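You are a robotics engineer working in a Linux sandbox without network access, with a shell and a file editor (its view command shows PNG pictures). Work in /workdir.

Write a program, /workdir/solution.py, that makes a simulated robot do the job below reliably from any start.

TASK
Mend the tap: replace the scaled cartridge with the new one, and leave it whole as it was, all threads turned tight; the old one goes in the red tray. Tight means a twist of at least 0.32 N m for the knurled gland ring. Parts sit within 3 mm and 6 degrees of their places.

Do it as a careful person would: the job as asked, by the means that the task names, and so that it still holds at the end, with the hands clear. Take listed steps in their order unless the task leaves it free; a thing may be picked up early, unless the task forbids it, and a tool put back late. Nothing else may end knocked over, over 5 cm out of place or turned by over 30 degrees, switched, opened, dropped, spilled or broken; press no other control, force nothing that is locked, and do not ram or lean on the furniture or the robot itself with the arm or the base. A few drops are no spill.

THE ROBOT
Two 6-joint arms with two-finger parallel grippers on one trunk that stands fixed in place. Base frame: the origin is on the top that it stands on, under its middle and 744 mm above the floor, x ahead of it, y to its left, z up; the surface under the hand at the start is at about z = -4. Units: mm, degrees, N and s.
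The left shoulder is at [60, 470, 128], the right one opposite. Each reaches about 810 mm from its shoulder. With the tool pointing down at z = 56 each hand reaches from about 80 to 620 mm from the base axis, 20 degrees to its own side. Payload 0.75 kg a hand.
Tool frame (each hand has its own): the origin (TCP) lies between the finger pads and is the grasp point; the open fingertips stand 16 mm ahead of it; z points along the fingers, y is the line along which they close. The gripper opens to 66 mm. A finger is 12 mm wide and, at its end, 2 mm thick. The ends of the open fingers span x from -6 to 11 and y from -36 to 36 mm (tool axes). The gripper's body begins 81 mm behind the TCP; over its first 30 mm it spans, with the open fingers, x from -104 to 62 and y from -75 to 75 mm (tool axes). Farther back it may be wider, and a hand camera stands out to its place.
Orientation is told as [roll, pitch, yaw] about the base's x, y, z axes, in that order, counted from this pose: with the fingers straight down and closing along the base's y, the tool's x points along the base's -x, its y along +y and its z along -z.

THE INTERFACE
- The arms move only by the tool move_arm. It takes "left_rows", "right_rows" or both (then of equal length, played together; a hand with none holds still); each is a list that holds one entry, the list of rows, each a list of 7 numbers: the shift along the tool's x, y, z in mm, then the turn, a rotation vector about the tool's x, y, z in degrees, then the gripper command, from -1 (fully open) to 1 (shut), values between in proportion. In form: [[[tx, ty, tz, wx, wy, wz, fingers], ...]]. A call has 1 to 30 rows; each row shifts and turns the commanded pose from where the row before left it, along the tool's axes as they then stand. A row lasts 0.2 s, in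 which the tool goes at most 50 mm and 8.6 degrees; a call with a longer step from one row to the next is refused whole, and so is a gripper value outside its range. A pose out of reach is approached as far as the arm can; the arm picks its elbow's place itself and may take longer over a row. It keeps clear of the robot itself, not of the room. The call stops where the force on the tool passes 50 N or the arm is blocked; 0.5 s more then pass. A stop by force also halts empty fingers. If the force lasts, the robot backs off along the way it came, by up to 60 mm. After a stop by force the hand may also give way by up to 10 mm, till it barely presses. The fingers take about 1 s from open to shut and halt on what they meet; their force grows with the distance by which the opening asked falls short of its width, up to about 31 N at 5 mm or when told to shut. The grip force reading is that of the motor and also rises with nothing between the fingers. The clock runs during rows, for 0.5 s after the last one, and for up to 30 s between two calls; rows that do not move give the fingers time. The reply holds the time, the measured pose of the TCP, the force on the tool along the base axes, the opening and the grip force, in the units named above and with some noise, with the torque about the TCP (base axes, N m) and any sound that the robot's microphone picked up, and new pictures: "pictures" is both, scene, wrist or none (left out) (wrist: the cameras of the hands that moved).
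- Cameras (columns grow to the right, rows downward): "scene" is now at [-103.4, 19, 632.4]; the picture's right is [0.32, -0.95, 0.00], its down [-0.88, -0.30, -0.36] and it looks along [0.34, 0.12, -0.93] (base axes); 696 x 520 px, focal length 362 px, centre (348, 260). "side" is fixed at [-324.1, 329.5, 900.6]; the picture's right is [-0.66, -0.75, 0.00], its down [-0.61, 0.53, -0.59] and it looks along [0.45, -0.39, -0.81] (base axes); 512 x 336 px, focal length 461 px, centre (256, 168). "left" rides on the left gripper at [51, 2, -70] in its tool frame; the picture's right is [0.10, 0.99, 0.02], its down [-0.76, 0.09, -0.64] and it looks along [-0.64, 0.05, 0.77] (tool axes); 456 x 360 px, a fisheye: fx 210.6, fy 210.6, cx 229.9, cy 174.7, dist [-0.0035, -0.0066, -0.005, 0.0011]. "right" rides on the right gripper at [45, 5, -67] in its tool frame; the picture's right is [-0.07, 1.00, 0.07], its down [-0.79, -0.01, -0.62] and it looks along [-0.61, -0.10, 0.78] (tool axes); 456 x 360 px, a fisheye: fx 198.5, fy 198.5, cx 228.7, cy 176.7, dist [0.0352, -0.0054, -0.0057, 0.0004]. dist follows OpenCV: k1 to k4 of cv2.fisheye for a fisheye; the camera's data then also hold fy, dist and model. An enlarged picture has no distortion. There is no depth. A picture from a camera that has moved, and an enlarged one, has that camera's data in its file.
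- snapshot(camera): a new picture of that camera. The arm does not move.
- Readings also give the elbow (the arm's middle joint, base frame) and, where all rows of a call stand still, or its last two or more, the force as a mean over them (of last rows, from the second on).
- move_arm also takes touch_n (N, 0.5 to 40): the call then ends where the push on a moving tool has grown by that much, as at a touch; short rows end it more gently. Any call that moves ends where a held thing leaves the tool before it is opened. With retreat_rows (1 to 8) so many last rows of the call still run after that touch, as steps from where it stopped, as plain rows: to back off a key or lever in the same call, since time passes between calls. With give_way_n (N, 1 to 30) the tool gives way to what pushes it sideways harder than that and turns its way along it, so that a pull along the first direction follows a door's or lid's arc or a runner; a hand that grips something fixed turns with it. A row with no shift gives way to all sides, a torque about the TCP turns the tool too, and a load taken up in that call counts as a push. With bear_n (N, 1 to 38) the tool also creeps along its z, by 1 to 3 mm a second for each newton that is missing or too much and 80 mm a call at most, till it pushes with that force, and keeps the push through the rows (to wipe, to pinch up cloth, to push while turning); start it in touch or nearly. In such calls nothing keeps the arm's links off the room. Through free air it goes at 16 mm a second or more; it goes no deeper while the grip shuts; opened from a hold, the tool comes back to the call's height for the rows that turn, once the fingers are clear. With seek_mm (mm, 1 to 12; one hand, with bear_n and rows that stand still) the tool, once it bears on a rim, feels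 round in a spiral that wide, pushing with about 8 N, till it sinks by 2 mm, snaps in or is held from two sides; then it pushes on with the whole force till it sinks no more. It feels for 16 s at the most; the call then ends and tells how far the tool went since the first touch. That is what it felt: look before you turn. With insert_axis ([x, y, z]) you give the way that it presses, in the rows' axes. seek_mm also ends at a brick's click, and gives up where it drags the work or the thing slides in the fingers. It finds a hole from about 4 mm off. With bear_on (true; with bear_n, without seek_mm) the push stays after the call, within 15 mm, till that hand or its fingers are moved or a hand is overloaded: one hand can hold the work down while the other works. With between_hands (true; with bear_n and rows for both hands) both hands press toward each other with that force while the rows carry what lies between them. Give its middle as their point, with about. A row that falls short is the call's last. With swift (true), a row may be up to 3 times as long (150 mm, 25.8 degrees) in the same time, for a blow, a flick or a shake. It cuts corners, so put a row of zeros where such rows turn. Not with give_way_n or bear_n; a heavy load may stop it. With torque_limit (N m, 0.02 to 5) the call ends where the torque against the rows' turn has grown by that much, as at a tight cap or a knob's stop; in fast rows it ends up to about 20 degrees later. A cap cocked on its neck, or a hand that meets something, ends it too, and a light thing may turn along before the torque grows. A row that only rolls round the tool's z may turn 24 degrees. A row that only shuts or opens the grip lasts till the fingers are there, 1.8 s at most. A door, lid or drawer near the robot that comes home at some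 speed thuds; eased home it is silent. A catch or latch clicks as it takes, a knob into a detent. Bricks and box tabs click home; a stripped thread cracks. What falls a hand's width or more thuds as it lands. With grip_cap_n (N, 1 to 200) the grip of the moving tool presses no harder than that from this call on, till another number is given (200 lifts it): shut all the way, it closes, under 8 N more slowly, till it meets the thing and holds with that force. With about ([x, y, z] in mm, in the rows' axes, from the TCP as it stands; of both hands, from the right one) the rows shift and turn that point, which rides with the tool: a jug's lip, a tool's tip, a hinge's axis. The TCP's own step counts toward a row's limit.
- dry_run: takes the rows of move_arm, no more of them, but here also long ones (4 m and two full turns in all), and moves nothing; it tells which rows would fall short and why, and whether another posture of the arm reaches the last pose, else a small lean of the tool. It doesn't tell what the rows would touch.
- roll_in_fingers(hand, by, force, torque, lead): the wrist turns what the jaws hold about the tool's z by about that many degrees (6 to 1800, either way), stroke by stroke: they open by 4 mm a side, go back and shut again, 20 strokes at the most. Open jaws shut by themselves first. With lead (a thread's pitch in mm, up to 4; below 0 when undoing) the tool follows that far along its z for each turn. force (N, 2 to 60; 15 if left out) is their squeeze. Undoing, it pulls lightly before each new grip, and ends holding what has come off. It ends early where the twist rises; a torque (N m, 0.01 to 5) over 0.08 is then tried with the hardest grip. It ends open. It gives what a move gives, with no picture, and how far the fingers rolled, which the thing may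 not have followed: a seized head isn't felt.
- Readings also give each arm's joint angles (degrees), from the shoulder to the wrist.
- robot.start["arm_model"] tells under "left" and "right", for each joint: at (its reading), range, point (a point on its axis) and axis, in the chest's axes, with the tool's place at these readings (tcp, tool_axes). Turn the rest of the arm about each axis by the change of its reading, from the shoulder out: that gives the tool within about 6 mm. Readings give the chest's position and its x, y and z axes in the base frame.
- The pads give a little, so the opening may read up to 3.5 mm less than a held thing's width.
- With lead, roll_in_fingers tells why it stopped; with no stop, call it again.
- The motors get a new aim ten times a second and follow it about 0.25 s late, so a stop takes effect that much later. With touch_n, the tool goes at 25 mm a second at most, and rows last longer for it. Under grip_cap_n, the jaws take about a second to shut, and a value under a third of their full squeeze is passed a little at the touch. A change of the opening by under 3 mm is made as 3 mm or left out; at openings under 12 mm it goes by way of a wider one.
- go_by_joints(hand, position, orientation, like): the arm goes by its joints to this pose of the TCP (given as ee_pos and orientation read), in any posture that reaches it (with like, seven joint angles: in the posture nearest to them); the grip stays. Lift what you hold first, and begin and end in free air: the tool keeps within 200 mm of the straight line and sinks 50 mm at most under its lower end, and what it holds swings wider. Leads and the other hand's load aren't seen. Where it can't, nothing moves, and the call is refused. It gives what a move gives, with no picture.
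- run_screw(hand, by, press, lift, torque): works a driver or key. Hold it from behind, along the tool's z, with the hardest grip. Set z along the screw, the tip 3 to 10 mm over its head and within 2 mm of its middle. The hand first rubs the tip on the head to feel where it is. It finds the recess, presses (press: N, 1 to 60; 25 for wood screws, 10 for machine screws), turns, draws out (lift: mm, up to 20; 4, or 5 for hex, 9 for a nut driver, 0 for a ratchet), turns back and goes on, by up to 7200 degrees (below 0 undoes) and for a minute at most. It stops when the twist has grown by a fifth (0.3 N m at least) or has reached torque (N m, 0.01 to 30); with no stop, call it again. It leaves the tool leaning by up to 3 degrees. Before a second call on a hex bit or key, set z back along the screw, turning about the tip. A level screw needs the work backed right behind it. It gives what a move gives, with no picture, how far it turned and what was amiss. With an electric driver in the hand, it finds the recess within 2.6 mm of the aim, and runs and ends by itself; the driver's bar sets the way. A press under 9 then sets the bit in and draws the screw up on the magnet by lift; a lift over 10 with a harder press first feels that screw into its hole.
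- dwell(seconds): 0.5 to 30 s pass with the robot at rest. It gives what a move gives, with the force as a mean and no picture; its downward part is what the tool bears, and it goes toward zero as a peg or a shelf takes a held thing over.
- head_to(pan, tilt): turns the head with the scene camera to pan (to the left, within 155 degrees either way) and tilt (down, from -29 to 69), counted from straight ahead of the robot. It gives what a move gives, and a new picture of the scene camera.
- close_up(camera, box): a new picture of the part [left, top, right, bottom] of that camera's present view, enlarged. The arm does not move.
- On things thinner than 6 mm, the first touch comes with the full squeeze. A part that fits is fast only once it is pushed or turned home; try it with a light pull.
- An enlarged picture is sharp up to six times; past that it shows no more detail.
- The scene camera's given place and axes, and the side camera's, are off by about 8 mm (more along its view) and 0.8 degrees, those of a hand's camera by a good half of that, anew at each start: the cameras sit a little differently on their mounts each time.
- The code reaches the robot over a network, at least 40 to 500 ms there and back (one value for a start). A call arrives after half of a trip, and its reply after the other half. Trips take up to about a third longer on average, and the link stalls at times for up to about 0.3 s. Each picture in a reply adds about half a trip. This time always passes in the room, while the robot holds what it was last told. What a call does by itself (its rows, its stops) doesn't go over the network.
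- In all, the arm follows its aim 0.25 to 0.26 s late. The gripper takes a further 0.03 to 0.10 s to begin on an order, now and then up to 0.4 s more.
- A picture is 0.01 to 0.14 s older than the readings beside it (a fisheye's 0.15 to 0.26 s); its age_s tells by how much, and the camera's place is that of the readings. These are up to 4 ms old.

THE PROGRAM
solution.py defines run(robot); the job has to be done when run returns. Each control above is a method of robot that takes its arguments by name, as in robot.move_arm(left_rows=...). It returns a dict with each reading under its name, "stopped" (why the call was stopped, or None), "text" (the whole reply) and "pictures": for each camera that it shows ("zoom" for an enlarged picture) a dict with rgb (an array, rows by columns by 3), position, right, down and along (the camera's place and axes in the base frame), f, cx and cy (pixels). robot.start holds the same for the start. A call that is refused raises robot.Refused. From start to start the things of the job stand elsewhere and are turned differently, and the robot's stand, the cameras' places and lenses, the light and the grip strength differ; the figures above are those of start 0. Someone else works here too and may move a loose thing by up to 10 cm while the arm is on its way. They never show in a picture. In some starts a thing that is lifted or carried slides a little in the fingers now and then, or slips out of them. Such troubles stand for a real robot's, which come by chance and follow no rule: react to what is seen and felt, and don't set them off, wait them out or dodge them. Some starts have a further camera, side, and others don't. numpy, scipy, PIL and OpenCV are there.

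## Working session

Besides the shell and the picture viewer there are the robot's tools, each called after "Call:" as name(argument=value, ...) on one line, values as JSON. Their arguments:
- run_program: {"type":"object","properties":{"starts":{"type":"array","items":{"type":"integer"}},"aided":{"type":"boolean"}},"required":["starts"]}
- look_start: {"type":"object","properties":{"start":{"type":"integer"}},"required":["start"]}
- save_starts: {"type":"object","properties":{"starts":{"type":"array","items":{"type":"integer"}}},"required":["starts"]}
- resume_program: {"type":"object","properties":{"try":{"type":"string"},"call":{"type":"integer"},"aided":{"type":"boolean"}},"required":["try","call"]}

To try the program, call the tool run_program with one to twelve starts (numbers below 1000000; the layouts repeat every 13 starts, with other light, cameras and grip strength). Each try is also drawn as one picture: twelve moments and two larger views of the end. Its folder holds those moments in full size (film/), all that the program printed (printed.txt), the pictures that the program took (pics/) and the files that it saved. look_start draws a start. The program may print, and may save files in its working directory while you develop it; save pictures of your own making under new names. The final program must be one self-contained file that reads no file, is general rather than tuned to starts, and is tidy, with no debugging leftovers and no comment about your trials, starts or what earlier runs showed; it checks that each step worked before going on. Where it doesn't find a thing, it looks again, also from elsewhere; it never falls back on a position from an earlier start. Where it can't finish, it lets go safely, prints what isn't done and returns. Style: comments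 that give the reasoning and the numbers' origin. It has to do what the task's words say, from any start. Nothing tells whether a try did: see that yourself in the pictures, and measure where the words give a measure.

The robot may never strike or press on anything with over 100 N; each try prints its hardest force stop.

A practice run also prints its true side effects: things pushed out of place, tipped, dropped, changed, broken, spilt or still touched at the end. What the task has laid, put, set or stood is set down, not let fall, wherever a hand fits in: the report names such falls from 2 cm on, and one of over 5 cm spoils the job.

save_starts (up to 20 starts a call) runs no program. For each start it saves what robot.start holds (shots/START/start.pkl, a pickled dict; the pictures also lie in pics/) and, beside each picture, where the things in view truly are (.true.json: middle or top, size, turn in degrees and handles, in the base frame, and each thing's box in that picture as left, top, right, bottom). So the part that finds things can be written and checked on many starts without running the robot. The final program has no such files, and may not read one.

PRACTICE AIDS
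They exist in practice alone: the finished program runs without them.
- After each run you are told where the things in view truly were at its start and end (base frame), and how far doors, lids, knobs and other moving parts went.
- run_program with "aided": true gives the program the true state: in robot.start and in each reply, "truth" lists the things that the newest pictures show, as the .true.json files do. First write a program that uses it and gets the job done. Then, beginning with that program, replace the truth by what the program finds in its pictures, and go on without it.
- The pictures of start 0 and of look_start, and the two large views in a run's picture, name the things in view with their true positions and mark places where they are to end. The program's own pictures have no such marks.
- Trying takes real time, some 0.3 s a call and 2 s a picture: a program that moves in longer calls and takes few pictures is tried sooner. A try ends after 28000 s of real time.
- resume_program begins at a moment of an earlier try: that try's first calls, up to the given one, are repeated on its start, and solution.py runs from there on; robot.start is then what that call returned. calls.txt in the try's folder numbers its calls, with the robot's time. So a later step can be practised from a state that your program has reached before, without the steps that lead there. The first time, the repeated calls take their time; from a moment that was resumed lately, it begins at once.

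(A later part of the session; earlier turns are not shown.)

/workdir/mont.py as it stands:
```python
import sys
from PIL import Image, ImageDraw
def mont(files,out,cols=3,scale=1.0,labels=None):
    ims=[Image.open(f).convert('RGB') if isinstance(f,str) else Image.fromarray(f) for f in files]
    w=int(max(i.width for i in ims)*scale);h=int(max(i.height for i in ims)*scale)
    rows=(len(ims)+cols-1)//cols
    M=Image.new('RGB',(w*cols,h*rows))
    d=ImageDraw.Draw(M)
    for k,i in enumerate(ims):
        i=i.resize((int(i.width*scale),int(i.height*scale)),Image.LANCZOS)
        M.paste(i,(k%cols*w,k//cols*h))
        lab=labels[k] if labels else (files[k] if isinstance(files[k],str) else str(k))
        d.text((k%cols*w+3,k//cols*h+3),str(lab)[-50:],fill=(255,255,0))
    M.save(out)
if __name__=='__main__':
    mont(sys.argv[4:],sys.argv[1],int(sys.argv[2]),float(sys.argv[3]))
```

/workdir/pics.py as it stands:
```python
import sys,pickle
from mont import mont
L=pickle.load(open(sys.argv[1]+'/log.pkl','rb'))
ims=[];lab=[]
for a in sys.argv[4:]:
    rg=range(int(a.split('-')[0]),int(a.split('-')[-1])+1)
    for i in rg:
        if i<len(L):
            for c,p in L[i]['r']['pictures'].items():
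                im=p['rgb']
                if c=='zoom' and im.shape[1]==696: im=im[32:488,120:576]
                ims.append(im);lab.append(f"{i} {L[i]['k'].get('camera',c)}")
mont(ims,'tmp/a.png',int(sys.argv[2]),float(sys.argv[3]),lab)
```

```bash
cd /workdir && ls runs runs/006_start1 && cut -c1-220 runs/006_start1/out.txt | sed -n 1,140p
```

```text
runs:
002_start8
003_start8
005_start21
005_start8
006_start1

runs/006_start1:
calls.txt
film
film.png
log.pkl
out.txt
pics
printed.txt
solution.py
[0]     l t 0.0 [300.3 469.9 325.3] [0.1 0.5 0.1] F [-0.8  0.5 -0.1] Tz -0.02 w 66.0 0.1
[0]     r t 0.0 [ 274.5 -316.7  361.7] [-0.4  0.3 -0.1] F [-0.9 -0.3  0. ] Tz 0.04 w 66.0 0.1
[1]     l t 1.0 [265.3 441.  361.9] [0.4 1.7 0.2] F [ 0.3  1.4 -8.2] Tz -0.01 w 66.0 0.0
[2]     r t 2.3 [ 266.  -438.3  366.6] [-0.3  0.6  0.1] F [9.8 3.1 9.5] Tz -0.09 w 66.0 0.1
[4] sight share 0.99 moved [-0.11 -1.62 -6.61] [-0.62  0.14 -0.2 ]
[4] tap [ 116.76 -119.79   -3.21] 1.01
[4] TRUTH red:[142, 188, -4] y-80 tNone blue:[107, -121, 121] y-99 t0 knurled:[107, -121, 89] y-99 t0 new:[67, -342, 23] y-125 t0
[4] GO [ 150 -300  340] 30
[5]     r t 6.3 [ 150.4 -298.8  338. ] [-0.1  0.4 29.8] F [ 1.6 -0.2  8.2] Tz 0.0 w 66.0 0.1
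[5] GO [ 118.3  -109.82  248.92] 30
[6]     r t 9.1 [ 117.7 -112.5  243.4] [-1.   0.9 30.2] F [ -1.7 -14.3  -6.6] Tz 0.02 w 66.0 0.0
[7] sight share 1.0 moved [ 0.17 -1.1   0.09] [3.28 2.85 0.57]
[7] GO [ 111.25 -123.27  192.47] -30
[8]     r t 12.3 [ 111.9 -122.1  183.9] [ -1.2  -0.3 -29.8] F [ 1.7 15.8  4.8] Tz 0.06 w 66.0 0.1
[9] sight share 1.0 moved [-1.27 -0.99  0.15] [-0.21 -1.49  0.41]
[10] survey [ 114.76 -122.9    -6.01] 100.66 [-0.04  6.15  6.1  -0.12  0.09  0.05 -0.04 -0.16 -0.26 -1.53 -0.71 -0.24]
[10] GO [153.99 -67.94 195.3 ] 20
[11]     r t 15.3 [154.7 -68.2 192.1] [-0.7  0.2 20.1] F [ -4.1 -17.4  -7.1] Tz -0.01 w 66.0 0.1
[12] sight share 1.0 moved [ 0.71 -0.54 -0.05] [ 0.22  0.37 -0.01]
[13] survey [ 115.56 -123.99   -5.88] 100.42 [-1.71  7.48  6.22  0.1   0.35  0.26  0.    0.18 -0.46 -1.72 -0.5  -0.16]
[13] GO [ 115.56 -123.99  179.9 ] 100
[14]     r t 19.3 [ 114.8 -121.2  176.3] [ -0.1   0.7 100. ] F [ 2.4 15.6  5.3] Tz 0.0 w 66.0 0.1
[15] sight share 1.0 moved [-0.72 -1.44 -0.2 ] [-0.07 -0.27 -0.09]
[16] survey [ 113.15 -123.24   -4.15] 100.21 [-1.49  8.58  3.45  0.08  0.22  0.19  0.19  0.15 -0.08 -1.62 -1.01  0.25]
[16] GO [ 101.92 -192.48  136.15] 60
[17]     r t 22.0 [ 101.7 -193.8  137.6] [ 0.3 -0.3 59.8] F [ 1.9 13.4  4.5] Tz 0.05 w 66.0 0.0
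[18] sight share 0.84 moved [-0.89 -0.46 -0.62] [-0.17 -0.22 -0.02]
[19] survey [ 112.26 -123.74   -1.52] 99.9 [-1.47  9.79  2.03  0.09  0.2   0.18  0.31 -0.01  0.14 -1.62 -1.1   0.47]
[19] GO [ 104.18 -173.04  188.3 ] 20
[20]     r t 24.6 [ 104.6 -174.1  188.6] [ 0.1 -0.1 20. ] F [ -1.9 -12.   -7.8] Tz 0.03 w 66.0 0.1
[20] GO [ 112.26 -123.74  173.31] 20
[21]     r t 26.0 [ 111.  -123.4  172.3] [ 0.1 -0.1 20.4] F [ -3.1 -13.6  -4.5] Tz -0.02 w 66.0 0.1
[22]     r t 27.0 [ 112.1 -123.   172.9] [ 0.1 -0.2 19.8] F [-2.6 -9.5 -4.9] Tz 0.01 w 66.0 0.1
[23]     r t 28.0 [ 112.3 -122.9  173.8] [-0.1 -0.1 19.8] F [ -2.7 -14.4  -6.7] Tz -0.04 w 66.0 0.3
[24]     r t 29.0 [ 112.8 -123.   173.8] [-0.   0.  20.3] F [ 1.2 12.7  4. ] Tz -0.02 w 66.0 0.0
[25]     r t 30.0 [ 112.4 -123.2  173.7] [-0.   0.1 20.3] F [2.3 8.6 3.4] Tz 0.03 w 66.0 0.0
[26]     r t 31.0 [ 112.3 -123.3  172.1] [-0.2 -0.1 19.8] F [ 3.1 13.1  4.8] Tz -0.01 w 66.0 0.1
[27]     r t 32.0 [ 112.2 -123.2  172.1] [-0.2 -0.1 19.8] F [ 0.5  4.3 -1. ] Tz -0.05 w 66.0 0.1
[28] sight share 1.0 moved [-0.34  0.48  0.37] [-0.15 -0.12 -0.02]
[28] GO [ 112.41 -123.82  163.55] 20
[29]     r t 33.3 [ 112.1 -123.6  165.3] [ 0.2  0.2 19.9] F [-0.6  1.9  6.2] Tz -0.03 w 66.0 0.1
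[30]     r t 34.3 [ 112.5 -123.6  163.5] [-0.2  0.  20.2] F [1.9 3.6 6.9] Tz -0.02 w 66.0 0.0
[30] GO [ 112.41 -123.82  134.58] 20
[31]     r t 36.7 [ 112.4 -123.2  136.4] [ 0.4 -0.3 19.8] F [0.6 2.6 7.1] Tz 0.07 w 66.0 0.1
[32]     r t 37.7 [ 111.2 -123.7  134.2] [ 0.3  0.1 19.8] F [-1.6  1.2  3. ] Tz -0.02 w 66.0 0.1
[33]     r t 38.7 [ 111.9 -122.8  136.2] [ 0.1  0.3 20.3] F [ -3.3 -14.6  -4.8] Tz -0.03 w 66.0 0.1
[34]     r t 39.7 [ 113.1 -124.1  133.4] [-0.1  0.1 20. ] F [ 2.8 15.5  2.8] Tz 0.01 w 66.0 0.1
[35]     r t 40.9 [ 111.3 -124.2  133.3] [-0.2 -0.  20. ] F [ 1.6  0.6 -7.3] Tz -0.02 w 66.0 0.0
[36]     r t 41.9 [ 111.7 -123.5  133.9] [-0.1 -0.  20. ] F [-1.4 -0.7 -9.1] Tz -0.06 w 66.0 0.1
[37]     r t 42.9 [ 113.1 -123.8  134.2] [-0.2 -0.  20. ] F [-1.1 -1.1 -9.3] Tz -0.07 w 66.0 0.1
[39] TRUTH red:[142, 188, -4] y-80 tNone blue:[107, -121, 121] y-99 t0 knurled:[107, -121, 89] y-99 t0 new:[67, -342, 23] y-125 t0
[40]     r t 44.7 [ 113.1 -123.7  136.6] [ 0.1  0.2 19.9] F [-0.9 -3.8 -2.7] Tz -0.04 w 38.2 33.0 heard: pop
[42]     r t 46.0 [ 112.8 -123.6  138.3] [-0.1  0.2 19.9] F [-0.3 -2.2 -9.1] Tz -0.01 w 38.2 33.0
[43]     r t 47.2 [ 113.1 -123.8  139.1] [-0.1  0.3 19.9] F [  0.2  -1.  -11.5] Tz -0.03 w 38.2 33.0
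[44]     r t 48.5 [ 113.  -123.7  141.3] [-0.2  0.2 19.9] F [-0.2  0.3 -9.9] Tz -0.08 w 38.2 33.1
[45]     r t 49.6 [ 113.1 -123.7  143.4] [-0.1  0.2 20. ] F [ -0.7   1.5 -11.1] Tz 0.02 w 38.2 34.1
[46]     r t 50.9 [ 113.  -123.6  145.5] [-0.1  0.2 20. ] F [  0.5   1.2 -10.1] Tz 0.0 w 38.2 32.8
[47]     r t 52.0 [ 113.3 -123.7  146.6] [-0.1  0.2 20. ] F [ -0.8   2.4 -10. ] Tz -0.04 w 38.2 32.6
[48]     r t 53.4 [ 112.9 -124.8  150.7] [-0.2  0.2 19.9] F [ -0.4  -0.4 -10.7] Tz -0.04 w 38.2 32.8
[49]     r t 55.0 [ 113.  -124.9  155.1] [-0.3  0.3 19.8] F [  0.5  -1.1 -10.1] Tz -0.01 w 38.2 32.7
[49] GO [ 113.12 -123.69  171.61] 20
[50]     r t 56.0 [ 113.3 -124.7  169.4] [-0.3  0.2 19.9] F [ 0.7 -0.2 -9.4] Tz -0.05 w 38.2 32.7
[52] TRUTH red:[142, 188, -4] y-80 tNone scaled:[107, -121, 92] y-99 t0 blue:[107, -122, 156] y-99 t0 knurled:[107, -121, 89] y-99 t0 new:[67, -342, 23] y-125 t0
[52] GO [  20.   -220.    171.61] 60
[53]     r t 58.5 [  21.7 -221.8  173.5] [ 0.1 -0.5 59.7] F [-0.2 13.3  2.4] Tz -0.05 w 38.2 32.6
[53] GO [  20.   -220.     27.72] 60
[54]     r t 61.3 [  19.2 -217.9   30.6] [ 0.8 -0.6 60.2] F [-0.6  1.   6.5] Tz 0.06 w 38.2 33.1
[55]     r t 62.5 [  20.6 -220.6   27.3] [-0.2  0.2 60.2] F [ 1.8 -3.5  1.6] Tz -0.08 w 38.2 33.1
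[56]     r t 63.7 [  19.7 -218.5   25.3] [ 0.1 -0.1 60.2] F [0.8 1.3 6.5] Tz -0.02 w 38.2 33.4
[57]     r t 64.9 [  19.  -218.1   23.6] [ 0.1 -0.2 60.2] F [0.4 2.8 6.1] Tz 0.01 w 38.2 33.0
[58]     r t 66.1 [  19.5 -218.5   22. ] [-0.  -0.1 59.9] F [-1.4  0.2  5.5] Tz 0.01 w 38.2 33.3
[59]     r t 67.3 [  20.3 -218.6   20.4] [-0.1  0.  59.7] F [-0.1  0.6  5.9] Tz 0.02 w 38.2 32.9
[60]     r t 68.5 [  18.7 -219.3   19.4] [ 0.  -0.2 60. ] F [1.5 4.7 5.6] Tz -0.07 w 38.2 33.7
[62]     r t 71.2 [  18.9 -219.3   19.4] [ 0.  -0.2 60. ] F [ 0.1 -4.9 -2.1] Tz -0.08 w 66.0 0.0
[63] GO [  20.   -220.     69.72] 60
[64]     r t 73.3 [  20.2 -219.2   69.7] [-0.1 -0.1 59.6] F [ -0.3   0.2 -11.3] Tz 0.01 w 66.0 0.1
[66] TRUTH red:[142, 188, -4] y-80 tNone blue:[14, -218, 4] y-60 t0 knurled:[107, -121, 89] y-99 t0 new:[67, -342, 23] y-125 t0
[66] GO [  20 -220  190] 60
[67]     r t 75.4 [  21.  -220.3  189.6] [-0.2  0.  59.9] F [-1.3  0.6 -9.5] Tz -0.04 w 66.0 0.0
[67] GO [ 112.41 -123.82  173.54] 20
[68]     r t 77.6 [ 113.3 -124.   172. ] [-0.1  0.3 20. ] F [ -3.1 -12.7  -3.8] Tz 0.05 w 66.0 0.1
[69]     r t 78.6 [ 112.4 -123.1  172.7] [ 0.1  0.2 19.9] F [ 0.1 -4.1 -6.1] Tz 0.06 w 66.0 0.2
[70]     r t 79.6 [ 112.1 -123.4  172.2] [-0.   0.1 19.9] F [ 3.5 13.8  4.5] Tz 0.02 w 66.0 0.1
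[71]     r t 80.6 [ 111.8 -124.1  171.9] [-0.2  0.  20.2] F [ 1.   4.5 -2.5] Tz 0.0 w 66.0 0.1
[72]     r t 81.6 [ 111.3 -124.5  171.9] [-0.3  0.2 20. ] F [-1.1 -2.5 -9.3] Tz 0.02 w 66.0 0.1
[73]     r t 82.6 [ 111.9 -123.9  172.9] [-0.2  0.1 20. ] F [-1.6 -2.5 -8.3] Tz -0.04 w 66.0 0.1
[74]     r t 83.6 [ 112.9 -123.6  173.7] [ 0.1  0.  20. ] F [ 1.1 13.4  2.2] Tz -0.03 w 66.0 0.1
[75] sight share 1.0 moved [-0.41  0.37 -0.21] [-0.15 -0.3  -0.02]
[77] GO [ 112.45 -123.79  105.28] 20
[78]     r t 88.5 [ 111.8 -122.   109.1] [ 0.3 -0.1 20.2] F [1.8 3.1 6.1] Tz 0.02 w 66.0 0.0
[79]     r t 89.8 [ 112.2 -123.7  106.4] [ 0.1  0.  20. ] F [-0.6  2.7  5.6] Tz 0.03 w 66.0 0.1
[80]     r t 90.7 [ 112.3 -123.6  106.3] [ 0.1  0.  20. ] F [0.2 3.1 7.1] Tz 0.01 w 66.0 0.0
[81]     r t 91.7 [ 113.6 -123.8  105.2] [-0.1 -0.3 20. ] F [0.2 1.  5.9] Tz 0.01 w 66.0 0.0
[82]     r t 92.7 [ 112.3 -124.2  105.1] [ 0.   0.  19.9] F [0.3 3.7 4.2] Tz 0.03 w 66.0 0.1
[83]     r t 93.7 [ 111.9 -124.7  105. ] [-0.2  0.1 20.2] F [ -1.9 -13.7  -4.1] Tz -0.05 w 66.0 0.0
[84]     r t 94.7 [ 112.9 -123.7  105.3] [-0.1 -0.1 19.7] F [ -0.4 -12.9  -1.5] Tz 0.05 w 66.0 0.2
[86] TRUTH red:[142, 188, -4] y-80 tNone scaled:[107, -121, 92] y-99 t0 blue:[14, -218, 4] y-60 t0 knurled:[107, -121, 89] y-99 t0 new:[67, -342, 23] y-125 t0
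[87]     r t 96.4 [ 112.5 -123.2  105.6] [ 0.1 -0.1 19.6] F [ -2.3 -16.4   0.6] Tz -0.03 w 45.2 32.8
[89]     r t 97.7 [ 112.4 -123.2  105.6] [ 0.1 -0.1 31. ] F [-1.3 -8.8  0. ] Tz -0.07 w 45.2 33.2
[90]     r t 100.3 [ 112.1 -123.   105.8] [ 0.  -0.2 84.6] F [-1.5 -9.5  6.5] Tz -0.12 w 45.2 32.9
[91]     r t 102.9 [ 111.7 -123.1  105.9] [ -0.1  -0.2 137.9] F [-1.3 -9.4  6.1] Tz -0.15 w 45.2 32.9
[92] TRUTH red:[142, 188, -4] y-80 tNone scaled:[107, -121, 92] y-99 t0 blue:[14, -218, 4] y-60 t0 knurled:[107, -121, 90] y20 t0 new:[67, -342, 23] y-125 t0
[93]     r t 105.1 [ 111.8 -123.1  105.9] [ -0.1  -0.1 138. ] F [-0.7 -0.9 -0.3] Tz 0.01 w 58.2 0.1
[93] GO [ 112.45 -123.79  105.95] 20
[94]     r t 109.9 [ 112.2 -123.5  105.9] [ 0.1 -0.1 20.4] F [-1.6 -9.7 -2.6] Tz 0.02 w 58.2 0.1
[95]     r t 111.6 [ 111.8 -123.6  105.9] [-0.1 -0.1 20.1] F [ 0.7 -2.3  1.4] Tz 0.01 w 45.2 32.6
[96]     r t 112.8 [ 111.8 -123.7  105.9] [-0.1 -0.1 31.4] F [-0.8 -9.3 -0.1] Tz -0.09 w 45.2 33.0
[97]     r t 115.4 [ 111.9 -123.7  106.2] [-0.1  0.1 85. ] F [ -3.3 -12.9   0.1] Tz -0.1 w 45.2 32.8
[98]     r t 118.0 [ 112.1 -123.6  106.4] [  0.1   0.3 138.5] F [ -1.9 -12.9   0.4] Tz -0.09 w 45.2 33.0
[99] TRUTH red:[142, 188, -4] y-80 tNone scaled:[107, -121, 92] y-99 t0 blue:[14, -218, 4] y-60 t0 knurled:[107, -121, 90] y138 t0 new:[67, -342, 23] y-125 t0
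[100]     r t 120.2 [ 112.1 -123.7  106.4] [  0.1   0.3 138.6] F [-0.1 -0.7 -0.2] Tz -0.03 w 58.2 0.1
[100] GO [ 112.45 -123.79  106.62] 20
[101]     r t 125.0 [ 112.3 -123.   105.4] [-0.1 -0.3 19.6] F [ 3.5 14.6  1.1] Tz 0.01 w 58.2 0.1
[102]     r t 126.0 [ 111.7 -124.   105.9] [-0.1 -0.2 19.6] F [ 2.4 15.1 -2.2] Tz 0.0 w 58.2 0.0
[103]     r t 127.0 [ 111.8 -125.6  105.8] [-0.4  0.3 20.2] F [-1.3 -0.5 -7.6] Tz 0.01 w 58.2 0.0
[104]     r t 128.0 [ 113.5 -122.5  107.8] [ 0.1 -0.5 20.3] F [-0.1  2.6 -4.5] Tz -0.04 w 58.2 0.0
[105]     r t 129.0 [ 113.2 -124.3  106.7] [-0.1 -0.  19.8] F [-0.2  6.4  3.5] Tz 0.0 w 58.2 0.1
[106]     r t 129.9 [ 110.3 -124.8  106.5] [-0.3  0.1 20.3] F [1.4 0.9 3.4] Tz -0.02 w 58.2 0.1
[107]     r t 130.9 [ 111.7 -123.3  106.9] [-0.2  0.1 20.4] F [ -2.8 -14.   -3.4] Tz -0.02 w 58.2 0.0
[108]     r t 132.3 [ 111.6 -123.4  106.9] [-0.2  0.1 20.4] F [-2.3 -9.5  0.1] Tz -0.02 w 45.2 32.8
[109]     r t 133.5 [ 111.7 -123.4  106.9] [-0.2  0.2 31.9] F [-1.6 -4.7  7.8] Tz -0.07 w 45.2 33.0
[110]     r t 136.1 [ 111.9 -123.5  107. ] [ 0.1  0.2 85.3] F [ -2.9 -10.8   2.8] Tz -0.03 w 45.2 32.8
[111]     r t 138.7 [ 112.3 -123.4  107.1] [  0.3  -0.  139.2] F [ -1.7 -13.    4.1] Tz -0.05 w 45.2 33.3
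[112] TRUTH red:[142, 188, -4] y-80 tNone scaled:[107, -121, 92] y-99 t0 blue:[14, -218, 4] y-60 t0 knurled:[107, -121, 91] y-103 t0 new:[67, -342, 23] y-125 t0
[113]     r t 140.5 [ 112.3 -123.4  107.2] [  0.3  -0.  139.2] F [ 0.2 -1.5 -1.5] Tz 0.01 w 58.2 0.1
[113] GO [ 112.45 -123.79  107.29] 20
[114]     r t 145.3 [ 113.2 -122.5  107.1] [ 0.1 -0.1 20.5] F [ 2.1 11.1  0.7] Tz 0.04 w 58.2 0.0
[115]     r t 146.3 [ 112.7 -123.9  106.3] [-0.2  0.2 19.9] F [ 3.2 13.  -1.8] Tz 0.06 w 58.2 0.1
[116]     r t 147.3 [ 112.2 -123.3  106.4] [-0.1  0.  19.9] F [ 2.6 13.5  1.5] Tz 0.01 w 58.2 0.1
[117]     r t 148.5 [ 112.8 -123.7  106.4] [-0.1  0.2 19.9] F [-0.2 10.4 -2.7] Tz -0.02 w 58.2 0.1
[118]     r t 149.5 [ 112.7 -124.4  106.2] [-0.3  0.3 19.9] F [ 0.3  7.  -5. ] Tz 0.0 w 58.2 0.1
[119]     r t 150.5 [ 112.3 -124.4  107.4] [-0.2  0.1 19.9] F [ 2.9 14.7 -0.1] Tz -0.01 w 58.2 0.1
[120]     r t 151.5 [ 111.7 -124.4  107.4] [-0.2 -0.  20. ] F [ 2.8 11.4  0.8] Tz -0.06 w 58.2 0.0
[121]     r t 153.2 [ 111.4 -123.6  107.3] [ 0.  -0.1 20.2] F [ 1.  15.6  0.7] Tz -0.01 w 45.0 32.7
[122]     r t 154.4 [ 111.5 -123.7  107.4] [-0.1 -0.1 32.1] F [ 1.9 12.3  0.6] Tz -0.12 w 45.0 33.0
[123]     r t 156.9 [ 111.9 -124.1  107.5] [-0.2 -0.  86.2] F [ 2.  11.9  2.2] Tz -0.02 w 45.0 32.9
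[124]     r t 159.6 [ 112.6 -123.7  107.6] [ -0.2   0.1 140.2] F [2.5 9.7 1.1] Tz -0.02 w 45.0 32.8
[125] TRUTH red:[142, 188, -4] y-80 tNone scaled:[107, -121, 92] y-99 t0 blue:[14, -218, 4] y-60 t0 knurled:[107, -121, 91] y18 t0 new:[67, -342, 23] y-125 t0
[126]     r t 161.3 [ 112.5 -123.6  107.6] [ -0.2   0.1 140.3] F [-0.3 -0.7 -0.4] Tz 0.01 w 58.0 0.1
[126] GO [ 112.45 -123.79  107.96] 20
```

```bash
cd /workdir && python3 pics.py runs/006_start1 4 0.8 10 19 38 41 51 52 61 65 75-77 85 88 
```

```text
(no output)
```

View /workdir/tmp/a.png

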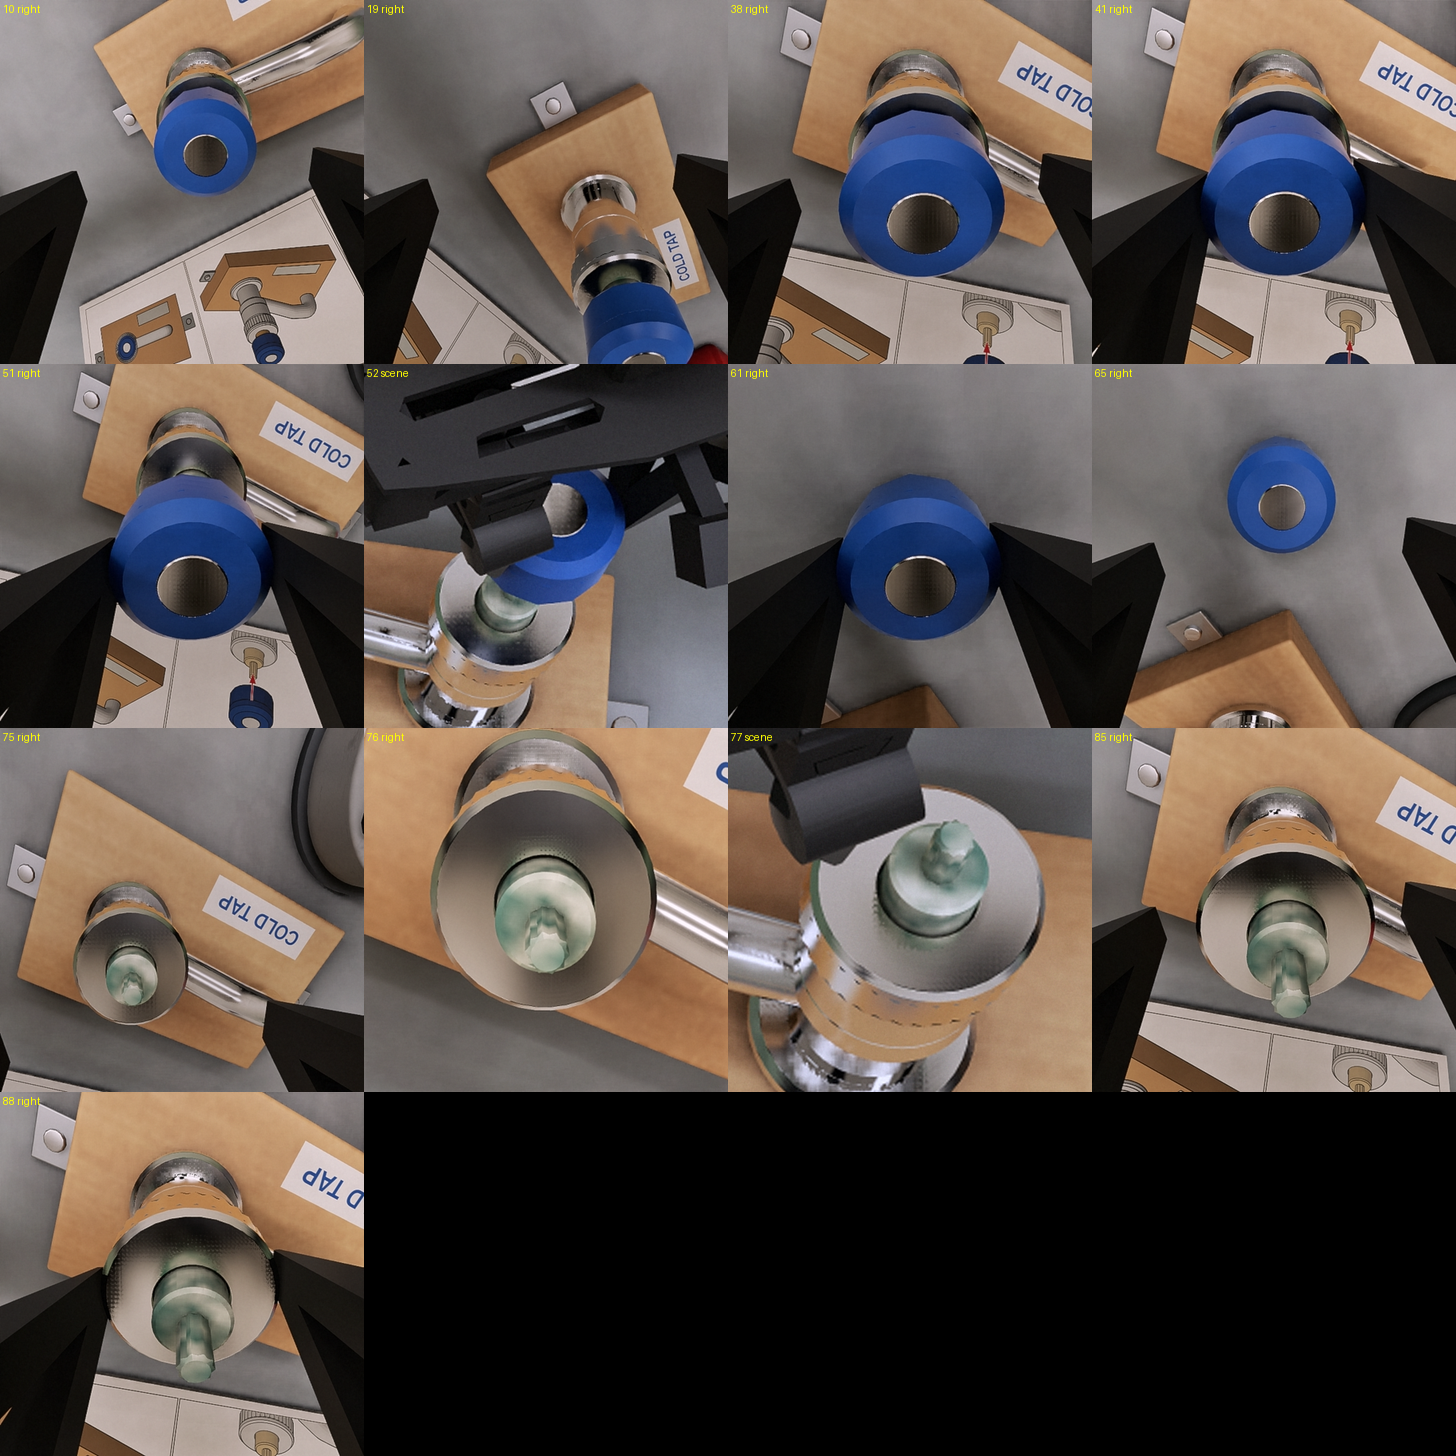

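View /workdir/start0/pics/000_scene.png

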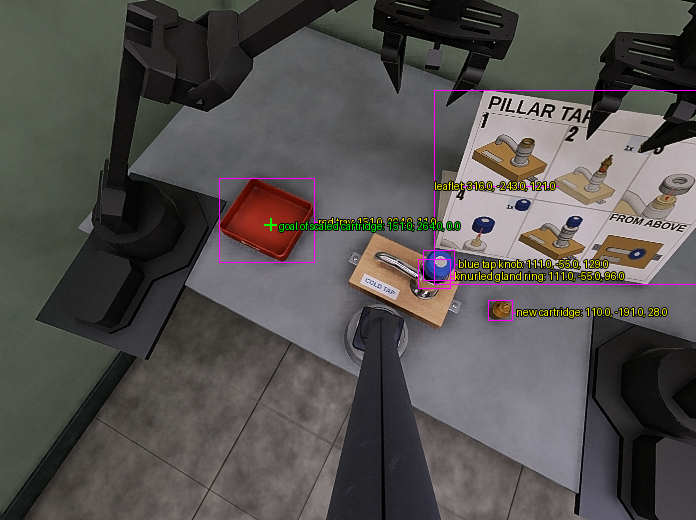

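```bash
cd /workdir && tail -12 runs/006_start1/out.txt | cut -c1-330; tail -5 runs/006_start1/calls.txt; head -5 runs/006_start1/calls.txt; python3 - <<'E'
import pickle
L=pickle.load(open('runs/006_start1/log.pkl','rb'))
print(len(L)); print(L[-1]['r']['text']); print(L[0]['r'].keys()); print(L[88]['tap'],L[88]['scale'])
print(L[0]['r']['arm_model']['right'])
E
python3 joints.py runs/006_start1 right 20-37 68-84 100-121
```

```text
[155]     r t 211.8 [ 112.2 -123.2  109.5] [ 0.1 -0.1 85.6] F [-2.1 -4.6 -0.4] Tz -0.05 w 45.0 32.3
[156]     r t 214.4 [ 112.1 -123.3  109.7] [  0.1  -0.3 139.4] F [-1.9 -9.   0.2] Tz -0.03 w 45.0 33.1
[157] TRUTH red:[142, 188, -4] y-80 tNone scaled:[107, -121, 92] y-99 t0 blue:[14, -218, 4] y-60 t0 knurled:[107, -121, 93] y16 t0 new:[67, -342, 23] y-125 t0
[158]     r t 216.2 [ 112.1 -123.3  109.7] [  0.1  -0.3 139.5] F [-0.2 -0.4 -0.9] Tz 0.02 w 58.0 0.0
[158] GO [ 112.45 -123.79  109.96] 20
[159]     r t 221.0 [ 112.2 -125.6  109.1] [-0.4 -0.1 20.4] F [ 0.2 -1.4 -9.2] Tz 0.03 w 58.0 0.1
[160]     r t 222.1 [ 112.4 -121.9  110.7] [ 0.3 -0.3 20.1] F [ -2.6 -13.2  -2.8] Tz 0.06 w 58.0 0.1
[161]     r t 223.1 [ 112.1 -123.5  110.9] [ 0.1  0.2 19.9] F [-0.3 -1.8  2.3] Tz -0.01 w 58.0 0.1
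[162]     r t 224.1 [ 112.3 -123.3  109.8] [-0.1  0.3 20. ] F [0.4 0.1 3.8] Tz -0.01 w 58.0 0.1
[163]     r t 225.8 [ 112.6 -123.1  108.8] [ 0. -0. 20.] F [-0.1 -1.3  3. ] Tz -0.02 w 45.0 32.9
[163] survey [ 112.45 -123.79   -1.6 ] 99.89 [3.11 3.09 6.86 0.43 0.41 0.39] [ 0.  0. -0.  0.  0. -0.] [-0. -0. -0. -0.  0.  0.] [-1.63  9.55  2.06  0.06  0.22  0.2 ] [ 0.31 -0.01  0.12 -1.65 -1.08  0.48]
[163] cpu 2.62
159 221.0 s move_arm
160 222.1 s move_arm
161 223.1 s move_arm
162 224.1 s move_arm
163 225.8 s move_arm
1 1.0 s go_by_joints
2 2.3 s go_by_joints
3 3.6 s head_to
4 3.8 s close_up
5 6.3 s move_arm
164
clock: 225.8
left_ee_pos: [264.8, 440.6, 363.2]
left_orientation: [0.3, 1.5, 0.1]
left_force: [1.6, 1.6, -6.1]
left_mean force: [2.18, 1.16, -6.39]
left_ft_torque: [0.0, -0.31, 0.02]
left_gripper_width: 66.0
left_grasp_force: 0.1
left_joint angles: [8.3, -21.8, 0.0, 85.2, -0.1, 118.2, 8.3]
left_elbow: [4.8, 478.2, 428.8]
right_ee_pos: [108.7, -125.6, 109.4]
right_orientation: [-0.1, 1.8, 19.5]
right_force: [-0.1, -1.3, 3.0]
right_mean force: [0.13, -0.18, 4.51]
right_ft_torque: [0.34, -0.07, -0.02]
right_gripper_width: 45.0
right_grasp_force: 32.9
right_joint angles: [81.1, 2.8, 0.0, 109.9, 1.7, 68.3, 60.9]
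right_elbow: [71.8, -397.0, 425.1]
right joints allow a turn about the tool's z of: [110.0, -230.0]
chest position: [0.1, 0.1, 127.8]
chest axes: [[1.0, 0.0, 0.0], [0.0, 1.0, 0.0], [0.0, 0.0, 1.0]]
head pan, tilt: [0.0, 68.0]
dict_keys(['stopped', 'text', 'clock', 'left_ee_pos', 'left_orientation', 'left_force', 'left_ft_torque', 'left_gripper_width', 'left_grasp_force', 'left_joint angles', 'left_elbow', 'right_ee_pos', 'right_orientation', 'right_force', 'right_ft_torque', 'right_gripper_width', 'right_grasp_force', 'right_joint angles', 'right_elbow', 'chest position', 'chest axes', 'head pan, tilt', 'truth', 'pictures', 'arm_model'])
[[   0.16174001   -0.98683341    0.          112.45076543]
 [   0.98683341    0.16174001    0.         -123.789695  ]
 [   0.            0.            1.           -1.59856389]
 [   0.            0.            0.            1.        ]] 0.9988534094306033
{'at': [35.7, -12.35, 0.0, 77.16, -0.18, 115.68, 35.61], 'range': [[-175.0, 175.0], [-104.0, 70.0], [0.0, 0.0], [2.0, 178.0], [-175.0, 175.0], [-105.0, 126.0], [-175.0, 175.0]], 'point': [[60.0, -470.0, -48.0], [60.0, -470.0, 0.0], [60.0, -470.0, 0.0], [55.1, -473.5, 305.8], [202.1, -367.9, 391.0], [275.6, -315.1, 433.5], [275.0, -315.9, 328.8]], 'axis': [[0.0, 0.0, 1.0], [-0.5835, 0.8121, 0.0], [0.0, 0.0, 0.0], [-0.5835, 0.8121, 0.0], [0.7349, 0.528, 0.4256], [-0.5824, 0.8129, -0.0029], [-0.0053, -0.0074, -1.0]], 'slides': [False, False, False, False, False, False, False], 'tcp': [274.6, -316.6, 233.8], 'tool_axes': [[-1.0, 0.0007, 0.0045], [0.0006, 1.0, -0.0074], [-0.0045, -0.0074, -1.0]]}
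 20  0.07  0.02  0.08 -0.1 |  3.12  1.78 -0.03 -1.6 | -12.75 -11.88 -0.94 -5.3 | -0.20 -0.18 -0.04  0.0 | 10.76 10.43  0.13  0.4
 21 -0.03  0.20 -0.14 -0.4 |  9.84  9.98 -0.17 -0.9 | -7.90 -7.80 -1.04 -4.9 |  0.03  0.01 -0.02  0.1 | -2.22 -2.17  0.08 -0.2
 22 -0.20 -0.12 -0.22 -0.4 |  0.00  0.04 -0.21 -1.3 | -0.09 -0.17 -0.96 -3.9 |  0.02 -0.08  0.09  0.1 |  0.32  0.06  0.33  0.2
 23 -0.06 -0.03 -0.25 -0.2 | -0.04  0.14 -0.38 -1.6 | -0.03 -0.34 -0.65 -5.7 |  0.03 -0.01  0.12  0.0 |  0.19  0.42  0.10  0.4
 24 -0.07 -0.16 -0.17 -0.2 | -1.21 -0.02 -1.57  0.8 |  0.90  0.03  0.23  4.4 |  0.12  0.13  0.12  0.1 | -0.28 -0.03 -0.15 -0.3
 25  0.33  0.01  0.15  0.4 | -0.08  0.01 -1.65  0.8 |  0.19  0.02  0.40  3.2 | -0.01  0.09  0.02  0.1 | -0.16  0.03 -0.34 -0.3
 26  0.07  0.16  0.06  0.4 | -0.08  0.06 -1.79  1.1 |  0.17  0.24  0.34  4.8 | -0.15 -0.26  0.13 -0.1 | -0.17 -0.24 -0.28 -0.4
 27 -0.32  0.02 -0.28 -0.0 | -0.11  0.02 -1.92 -0.5 |  0.03 -0.02  0.38  0.8 |  0.15  0.00  0.28 -0.1 |  0.03  0.00 -0.25  0.1
 29 -0.13 -0.25 -0.16 -0.3 |  1.76  0.06 -0.21  2.1 |  1.38  1.26  0.51  2.3 |  0.18  0.47 -0.01  0.1 | -1.81 -1.52 -0.54 -0.4
 30  0.34  0.15  0.03  0.5 |  0.04  0.25 -0.43  2.3 |  0.12  0.05  0.58  3.0 | -0.18 -0.38  0.18 -0.1 | -0.19 -0.04 -0.69 -0.4
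 31 -0.04  0.04 -0.06  0.1 |  1.19  0.94 -0.18  2.4 |  4.12  4.23  0.47  2.8 | -0.03 -0.02  0.17  0.1 | -5.62 -5.90 -0.41 -0.4
 32 -0.20  0.01 -0.26 -0.6 |  0.14  0.17 -0.21  1.0 | -0.01  0.22  0.24  1.1 |  0.13  0.32 -0.02  0.1 |  0.73 -0.11  0.44  0.4
 33 -0.09 -0.13 -0.22 -0.4 | -0.00  0.25 -0.46 -1.5 | -1.33 -0.70 -0.39 -5.7 | -0.03  0.07 -0.12  0.0 |  0.25  0.74 -0.06  0.4
 34  0.28 -0.08  0.13  0.2 | -1.48  0.01 -1.94  0.9 |  1.28  0.55  0.34  5.4 | -0.25 -0.27 -0.09 -0.1 | -0.78 -0.49 -0.35 -0.4
 35  0.11  0.37 -0.12  0.5 | -0.04 -0.04 -1.95 -2.5 | -0.86  0.06 -0.59 -1.8 |  0.00 -0.13  0.05 -0.1 |  0.43  0.00  0.07  0.0
 36 -0.35 -0.07 -0.40 -0.4 | -0.04  0.04 -2.03 -3.2 | -0.10 -0.18 -0.51 -2.8 |  0.10  0.05  0.10 -0.1 |  0.07  0.05  0.10  0.4
 37 -0.16 -0.21 -0.35 -0.3 | -0.04  0.02 -2.10 -3.2 |  0.03 -0.09 -0.39 -3.0 |  0.10 -0.06  0.25 -0.1 |  0.03  0.16 -0.04  0.4
 68 -17.67 -17.89 -0.01 -0.4 | 19.81 18.84 -0.42 -0.7 | -15.88 -15.82 -0.63 -4.4 |  0.12  0.38  0.02  0.1 | -2.95 -2.96 -0.03 -0.2
 69  0.48  0.19  0.28  0.2 | -1.07  0.02 -1.52 -1.9 | -0.04 -0.17 -0.51 -2.8 | -0.28 -0.03 -0.22 -0.1 |  0.08 -0.00  0.05 -0.0
 70  0.06  0.12  0.22  0.5 | -0.12 -0.02 -1.62  0.9 |  0.58  0.12 -0.04  4.9 | -0.20 -0.14 -0.29 -0.1 |  0.09 -0.06  0.21 -0.4
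 71 -0.02  0.14  0.07  0.1 | -0.10 -0.04 -1.68 -1.1 | -0.51  0.10 -0.65  0.5 | -0.05 -0.19 -0.14 -0.1 |  0.14  0.07  0.28 -0.2
 72 -0.28 -0.00 -0.21 -0.3 | -0.06  0.03 -1.77 -3.1 | -0.13 -0.03 -0.75 -3.4 |  0.31  0.13  0.03  0.1 |  0.08  0.18  0.18  0.4
 73 -0.13 -0.06 -0.28 -0.4 | -0.08  0.00 -1.86 -2.8 | -0.10 -0.20 -0.65 -3.1 | -0.03 -0.04  0.04 -0.1 | -0.31  0.06 -0.19  0.1
 74 -0.08 -0.19 -0.17 -0.3 | -0.08 -0.14 -1.79  0.1 |  0.65  0.01 -0.02  4.0 |  0.01  0.06 -0.00 -0.1 | -0.15 -0.17 -0.16 -0.5
 78  0.46  0.20  0.09  0.5 |  5.06  3.55 -0.29  2.2 |  9.11  8.57  0.52  2.7 | -0.03  0.03 -0.07  0.1 | -12.80 -12.41 -0.56 -0.4
 79 -0.37 -0.10 -0.18 -0.3 |  0.06  0.05 -0.28  2.0 |  0.37  0.50  0.39  2.3 | -0.15 -0.00 -0.22 -0.0 | -0.29 -0.33 -0.53 -0.5
 80 -0.01 -0.01 -0.17 -0.1 |  0.06  0.03 -0.25  2.5 | -0.02 -0.01  0.38  2.9 | -0.07  0.00 -0.29 -0.0 | -0.03 -0.01 -0.55 -0.4
 81  0.01 -0.01 -0.15  0.0 |  0.04  0.10 -0.31  2.1 |  0.04  0.09  0.33  1.9 | -0.07 -0.39  0.04 -0.1 | -0.06 -0.17 -0.44 -0.3
 82  0.02  0.02 -0.16 -0.1 |  0.01 -0.06 -0.24  1.5 | -0.03  0.11  0.19  2.3 |  0.32  0.34  0.02  0.1 |  0.67  0.01  0.23 -0.0
 83 -0.00  0.06 -0.22  0.0 | -0.09  0.05 -0.38 -1.7 | -0.93 -0.04 -0.69 -5.5 | -0.01 -0.02  0.02  0.0 |  0.06  0.22  0.06  0.4
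 84 -0.01 -0.07 -0.16  0.5 |  0.02  0.06 -0.42 -0.8 | -0.05 -0.14 -0.60 -4.5 |  0.00 -0.13  0.15 -0.0 | -0.63 -0.11 -0.45 -0.4
100  0.00 -0.00 -0.37 -0.0 |  0.00 -0.02 -0.43 -0.1 |  0.00  0.02 -0.36 -0.3 | -0.00 -0.00  0.30  0.0 |  0.00 -0.00 -0.25  0.1
101 -0.03  0.04 -0.44  0.5 | -1.40  0.03 -1.87  0.7 |  0.77  0.16  0.24  5.1 |  0.06 -0.03  0.40 -0.1 | -0.34 -0.47 -0.12 -0.4
102 -0.17  0.02 -0.63  0.1 | -0.08 -0.20 -1.75 -0.4 | -0.03  0.15  0.07  4.3 |  0.26  0.09  0.57  0.1 |  0.61  0.10  0.40  0.4
103 -0.18 -0.20 -0.60 -0.4 |  0.02  0.04 -1.77 -2.6 | -0.80 -0.04 -0.70 -2.3 |  0.14  0.30  0.41  0.1 |  0.12  0.52 -0.01  0.1
104 -0.03  0.05 -0.68 -0.2 | -0.02 -0.06 -1.72 -1.5 | -0.09 -0.33 -0.45 -0.4 | -0.49 -0.49  0.42 -0.1 | -0.49 -0.43 -0.07 -0.3
105  0.05 -0.20 -0.43 -0.4 |  1.40  0.01 -0.33  1.3 |  0.86  0.22  0.18  2.9 |  0.43  0.37  0.47  0.1 |  0.22  0.18 -0.02  0.2
106  0.62  0.47 -0.28  0.4 |  0.03 -0.00 -0.29  1.2 | -0.03  0.05  0.10  1.3 |  0.03 -0.01  0.51  0.0 | -0.14  0.18 -0.34 -0.2
107 -0.52 -0.22 -0.58 -0.3 |  0.04  0.21 -0.47 -1.5 | -0.63 -0.36 -0.18 -5.4 |  0.07  0.04  0.53  0.1 | -0.22  0.06 -0.63  0.2
108  0.00  0.01 -0.59 -0.3 | -0.00 -0.02 -0.45 -0.2 |  0.00  0.03 -0.20 -3.1 | -0.00  0.00  0.53  0.1 |  0.00 -0.01 -0.62  0.4
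109 -0.00 -0.05 -0.54 -0.3 | -0.00  0.03 -0.48  2.6 |  0.00 -0.03 -0.17  0.6 | -0.00  0.07  0.46  0.2 | -0.00  0.05 -0.68  0.2
110 -0.00 -0.05 -0.49 -0.5 | -0.00 -0.02 -0.46  0.7 |  0.00  0.00 -0.17 -2.8 | -0.00 -0.01  0.47  0.2 | -0.00  0.02 -0.70  0.4
111 -0.00 -0.08 -0.41  0.0 | -0.00 -0.01 -0.45  1.2 |  0.00 -0.01 -0.16 -3.0 | -0.00  0.04  0.43  0.1 | -0.00 -0.03 -0.67  0.1
113  0.00  0.00 -0.41  0.1 | -0.00 -0.01 -0.44 -0.6 | -0.00 -0.01 -0.15 -0.9 | -0.00 -0.00  0.43  0.1 |  0.00  0.02 -0.69  0.2
114  0.03 -0.04 -0.34  0.2 | -1.42 -0.03 -1.83  0.5 |  0.54  0.05  0.34  3.8 | -0.18 -0.13  0.39  0.1 | -0.13 -0.38 -0.44 -0.1
115  0.19 -0.01 -0.14  0.5 | -0.08  0.04 -1.95 -0.3 |  0.14  0.12  0.36  3.7 |  0.22  0.14  0.47  0.1 |  0.52  0.23 -0.14  0.4
116  0.08  0.15 -0.21  0.2 | -0.10 -0.03 -2.02  0.8 |  0.01  0.01  0.36  4.8 | -0.18 -0.13  0.43 -0.1 | -0.41 -0.17 -0.38 -0.4
117 -0.38 -0.19 -0.41 -0.6 | -0.08  0.00 -2.11 -0.7 |  0.04 -0.00  0.40  2.5 |  0.10  0.18  0.34  0.1 |  0.31  0.10 -0.17  0.4
118  0.32  0.00 -0.09 -0.2 | -0.08  0.04 -2.22 -1.6 |  0.04 -0.02  0.47  0.9 | -0.07 -0.01  0.28  0.1 | -0.03  0.21 -0.41  0.4
119  0.11  0.14 -0.12  0.3 | -0.10 -0.22 -2.09  0.3 |  0.05  0.05  0.47  4.7 | -0.14 -0.13  0.28 -0.1 | -0.21 -0.01 -0.61 -0.1
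120 -0.02  0.13 -0.27  0.4 | -0.00 -0.04 -2.06  0.5 |  0.02  0.05  0.44  3.9 |  0.00 -0.09  0.38 -0.1 | -0.19 -0.06 -0.74 -0.3
121  0.00  0.07 -0.33 -0.4 | -0.00  0.00 -2.06  0.6 | -0.00  0.01  0.43  5.1 |  0.00  0.01  0.37  0.2 |  0.00 -0.24 -0.50 -0.3
```

```bash
cd /workdir && python3 - <<'E'
import pickle,numpy as np
L=pickle.load(open('runs/006_start1/log.pkl','rb'))
for i in list(range(36,44))+list(range(58,66))+list(range(84,114)):
    e=L[i];r=e['r']
    if 'left_force' in r and e['n']!='close_up':
        rows=np.array(e['k']['right_rows'][0])
        print(i,r['clock'],len(rows),rows[-1,6].round(2),r['left_ee_pos'],r['left_force'],r.get('left_mean force'),'|',r['right_force'],r.get('right_mean force'))
E
```

```text
36 41.9 2 -1.0 [264.8, 440.7, 362.7] [1.8, 1.8, -8.1] None | [-1.4, -0.7, -9.1] None
37 42.9 2 -1.0 [264.8, 440.7, 362.7] [1.0, 1.1, -8.6] None | [-1.1, -1.1, -9.3] None
40 44.7 2 1.0 [264.8, 440.7, 362.7] [0.3, 1.5, -8.5] [1.59, 1.1, -8.39] | [-0.9, -3.8, -2.7] [-1.52, -1.76, -5.97]
42 46.0 3 1.0 [264.8, 440.7, 362.7] [1.5, 1.9, -8.7] None | [-0.3, -2.2, -9.1] None
43 47.2 3 1.0 [264.8, 440.7, 362.7] [1.5, 1.3, -9.3] None | [0.2, -1.0, -11.5] None
58 66.1 3 1.0 [264.8, 440.7, 362.8] [1.8, 0.2, -7.9] None | [-1.4, 0.2, 5.5] None
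59 67.3 3 1.0 [264.8, 440.7, 362.8] [1.0, 0.7, -8.5] None | [-0.1, 0.6, 5.9] None
60 68.5 3 1.0 [264.8, 440.7, 362.8] [1.6, 0.8, -7.0] None | [1.5, 4.7, 5.6] None
62 71.2 2 -1.0 [264.8, 440.7, 362.8] [2.4, 1.5, -7.1] [1.53, 0.97, -7.97] | [0.1, -4.9, -2.1] [0.33, -4.38, -1.52]
64 73.3 7 -1.0 [264.8, 440.7, 362.8] [1.9, 0.7, -8.5] None | [-0.3, 0.2, -11.3] None
84 94.7 2 -1.0 [264.8, 440.7, 362.9] [0.2, 0.6, -7.7] None | [-0.4, -12.9, -1.5] None
87 96.4 2 1.0 [264.8, 440.7, 362.9] [2.3, 0.5, -8.0] [1.69, 0.96, -7.71] | [-2.3, -16.4, 0.6] [-2.22, -13.32, -0.34]
89 97.7 3 1.0 [264.8, 440.7, 362.9] [1.4, 1.1, -7.4] None | [-1.3, -8.8, 0.0] None
90 100.3 10 1.0 [264.8, 440.7, 362.9] [1.7, 0.5, -7.3] None | [-1.5, -9.5, 6.5] None
91 102.9 10 1.0 [264.8, 440.7, 362.9] [2.0, 0.9, -8.5] None | [-1.3, -9.4, 6.1] None
93 105.1 2 -0.76 [264.8, 440.7, 362.9] [1.6, 1.2, -7.0] [1.74, 1.04, -7.51] | [-0.7, -0.9, -0.3] [-0.41, -0.34, -0.36]
94 109.9 21 -0.76 [264.8, 440.7, 362.9] [1.6, 1.1, -7.3] None | [-1.6, -9.7, -2.6] None
95 111.6 2 1.0 [264.8, 440.7, 362.9] [1.9, 0.4, -8.4] [1.57, 1.27, -7.7] | [0.7, -2.3, 1.4] [-0.45, -7.48, -0.32]
96 112.8 3 1.0 [264.8, 440.7, 362.9] [1.1, 0.7, -8.7] None | [-0.8, -9.3, -0.1] None
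97 115.4 10 1.0 [264.8, 440.7, 363.0] [1.3, 1.0, -6.9] None | [-3.3, -12.9, 0.1] None
98 118.0 10 1.0 [264.8, 440.7, 363.0] [1.3, 1.3, -8.5] None | [-1.9, -12.9, 0.4] None
100 120.2 2 -0.76 [264.8, 440.7, 363.0] [1.9, 0.6, -8.4] [1.79, 1.12, -7.36] | [-0.1, -0.7, -0.2] [-0.3, -1.22, -1.45]
101 125.0 21 -0.76 [264.8, 440.7, 363.0] [1.7, 1.8, -7.5] None | [3.5, 14.6, 1.1] None
102 126.0 2 -0.76 [264.8, 440.7, 363.0] [2.3, 1.6, -7.2] None | [2.4, 15.1, -2.2] None
103 127.0 2 -0.76 [264.8, 440.7, 363.0] [1.5, 1.3, -8.2] None | [-1.3, -0.5, -7.6] None
104 128.0 2 -0.76 [264.8, 440.7, 363.0] [2.0, 1.0, -6.8] None | [-0.1, 2.6, -4.5] None
105 129.0 2 -0.76 [264.8, 440.7, 363.0] [1.0, 1.2, -7.8] None | [-0.2, 6.4, 3.5] None
106 129.9 2 -0.76 [264.8, 440.7, 363.0] [1.9, 0.8, -7.5] None | [1.4, 0.9, 3.4] None
107 130.9 2 -0.76 [264.8, 440.7, 363.0] [2.0, 1.5, -7.9] None | [-2.8, -14.0, -3.4] None
108 132.3 2 1.0 [264.8, 440.7, 363.0] [2.1, 1.2, -7.6] [1.78, 0.78, -7.31] | [-2.3, -9.5, 0.1] [-2.6, -10.41, -0.3]
109 133.5 3 1.0 [264.8, 440.7, 363.0] [0.7, 1.1, -8.3] None | [-1.6, -4.7, 7.8] None
110 136.1 10 1.0 [264.8, 440.7, 363.0] [1.8, 1.2, -6.8] None | [-2.9, -10.8, 2.8] None
111 138.7 10 1.0 [264.8, 440.7, 363.0] [2.7, 0.8, -7.4] None | [-1.7, -13.0, 4.1] None
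113 140.5 2 -0.76 [264.8, 440.7, 363.0] [1.3, 1.0, -7.3] [1.69, 1.13, -7.35] | [0.2, -1.5, -1.5] [-0.64, -0.79, -0.63]
```

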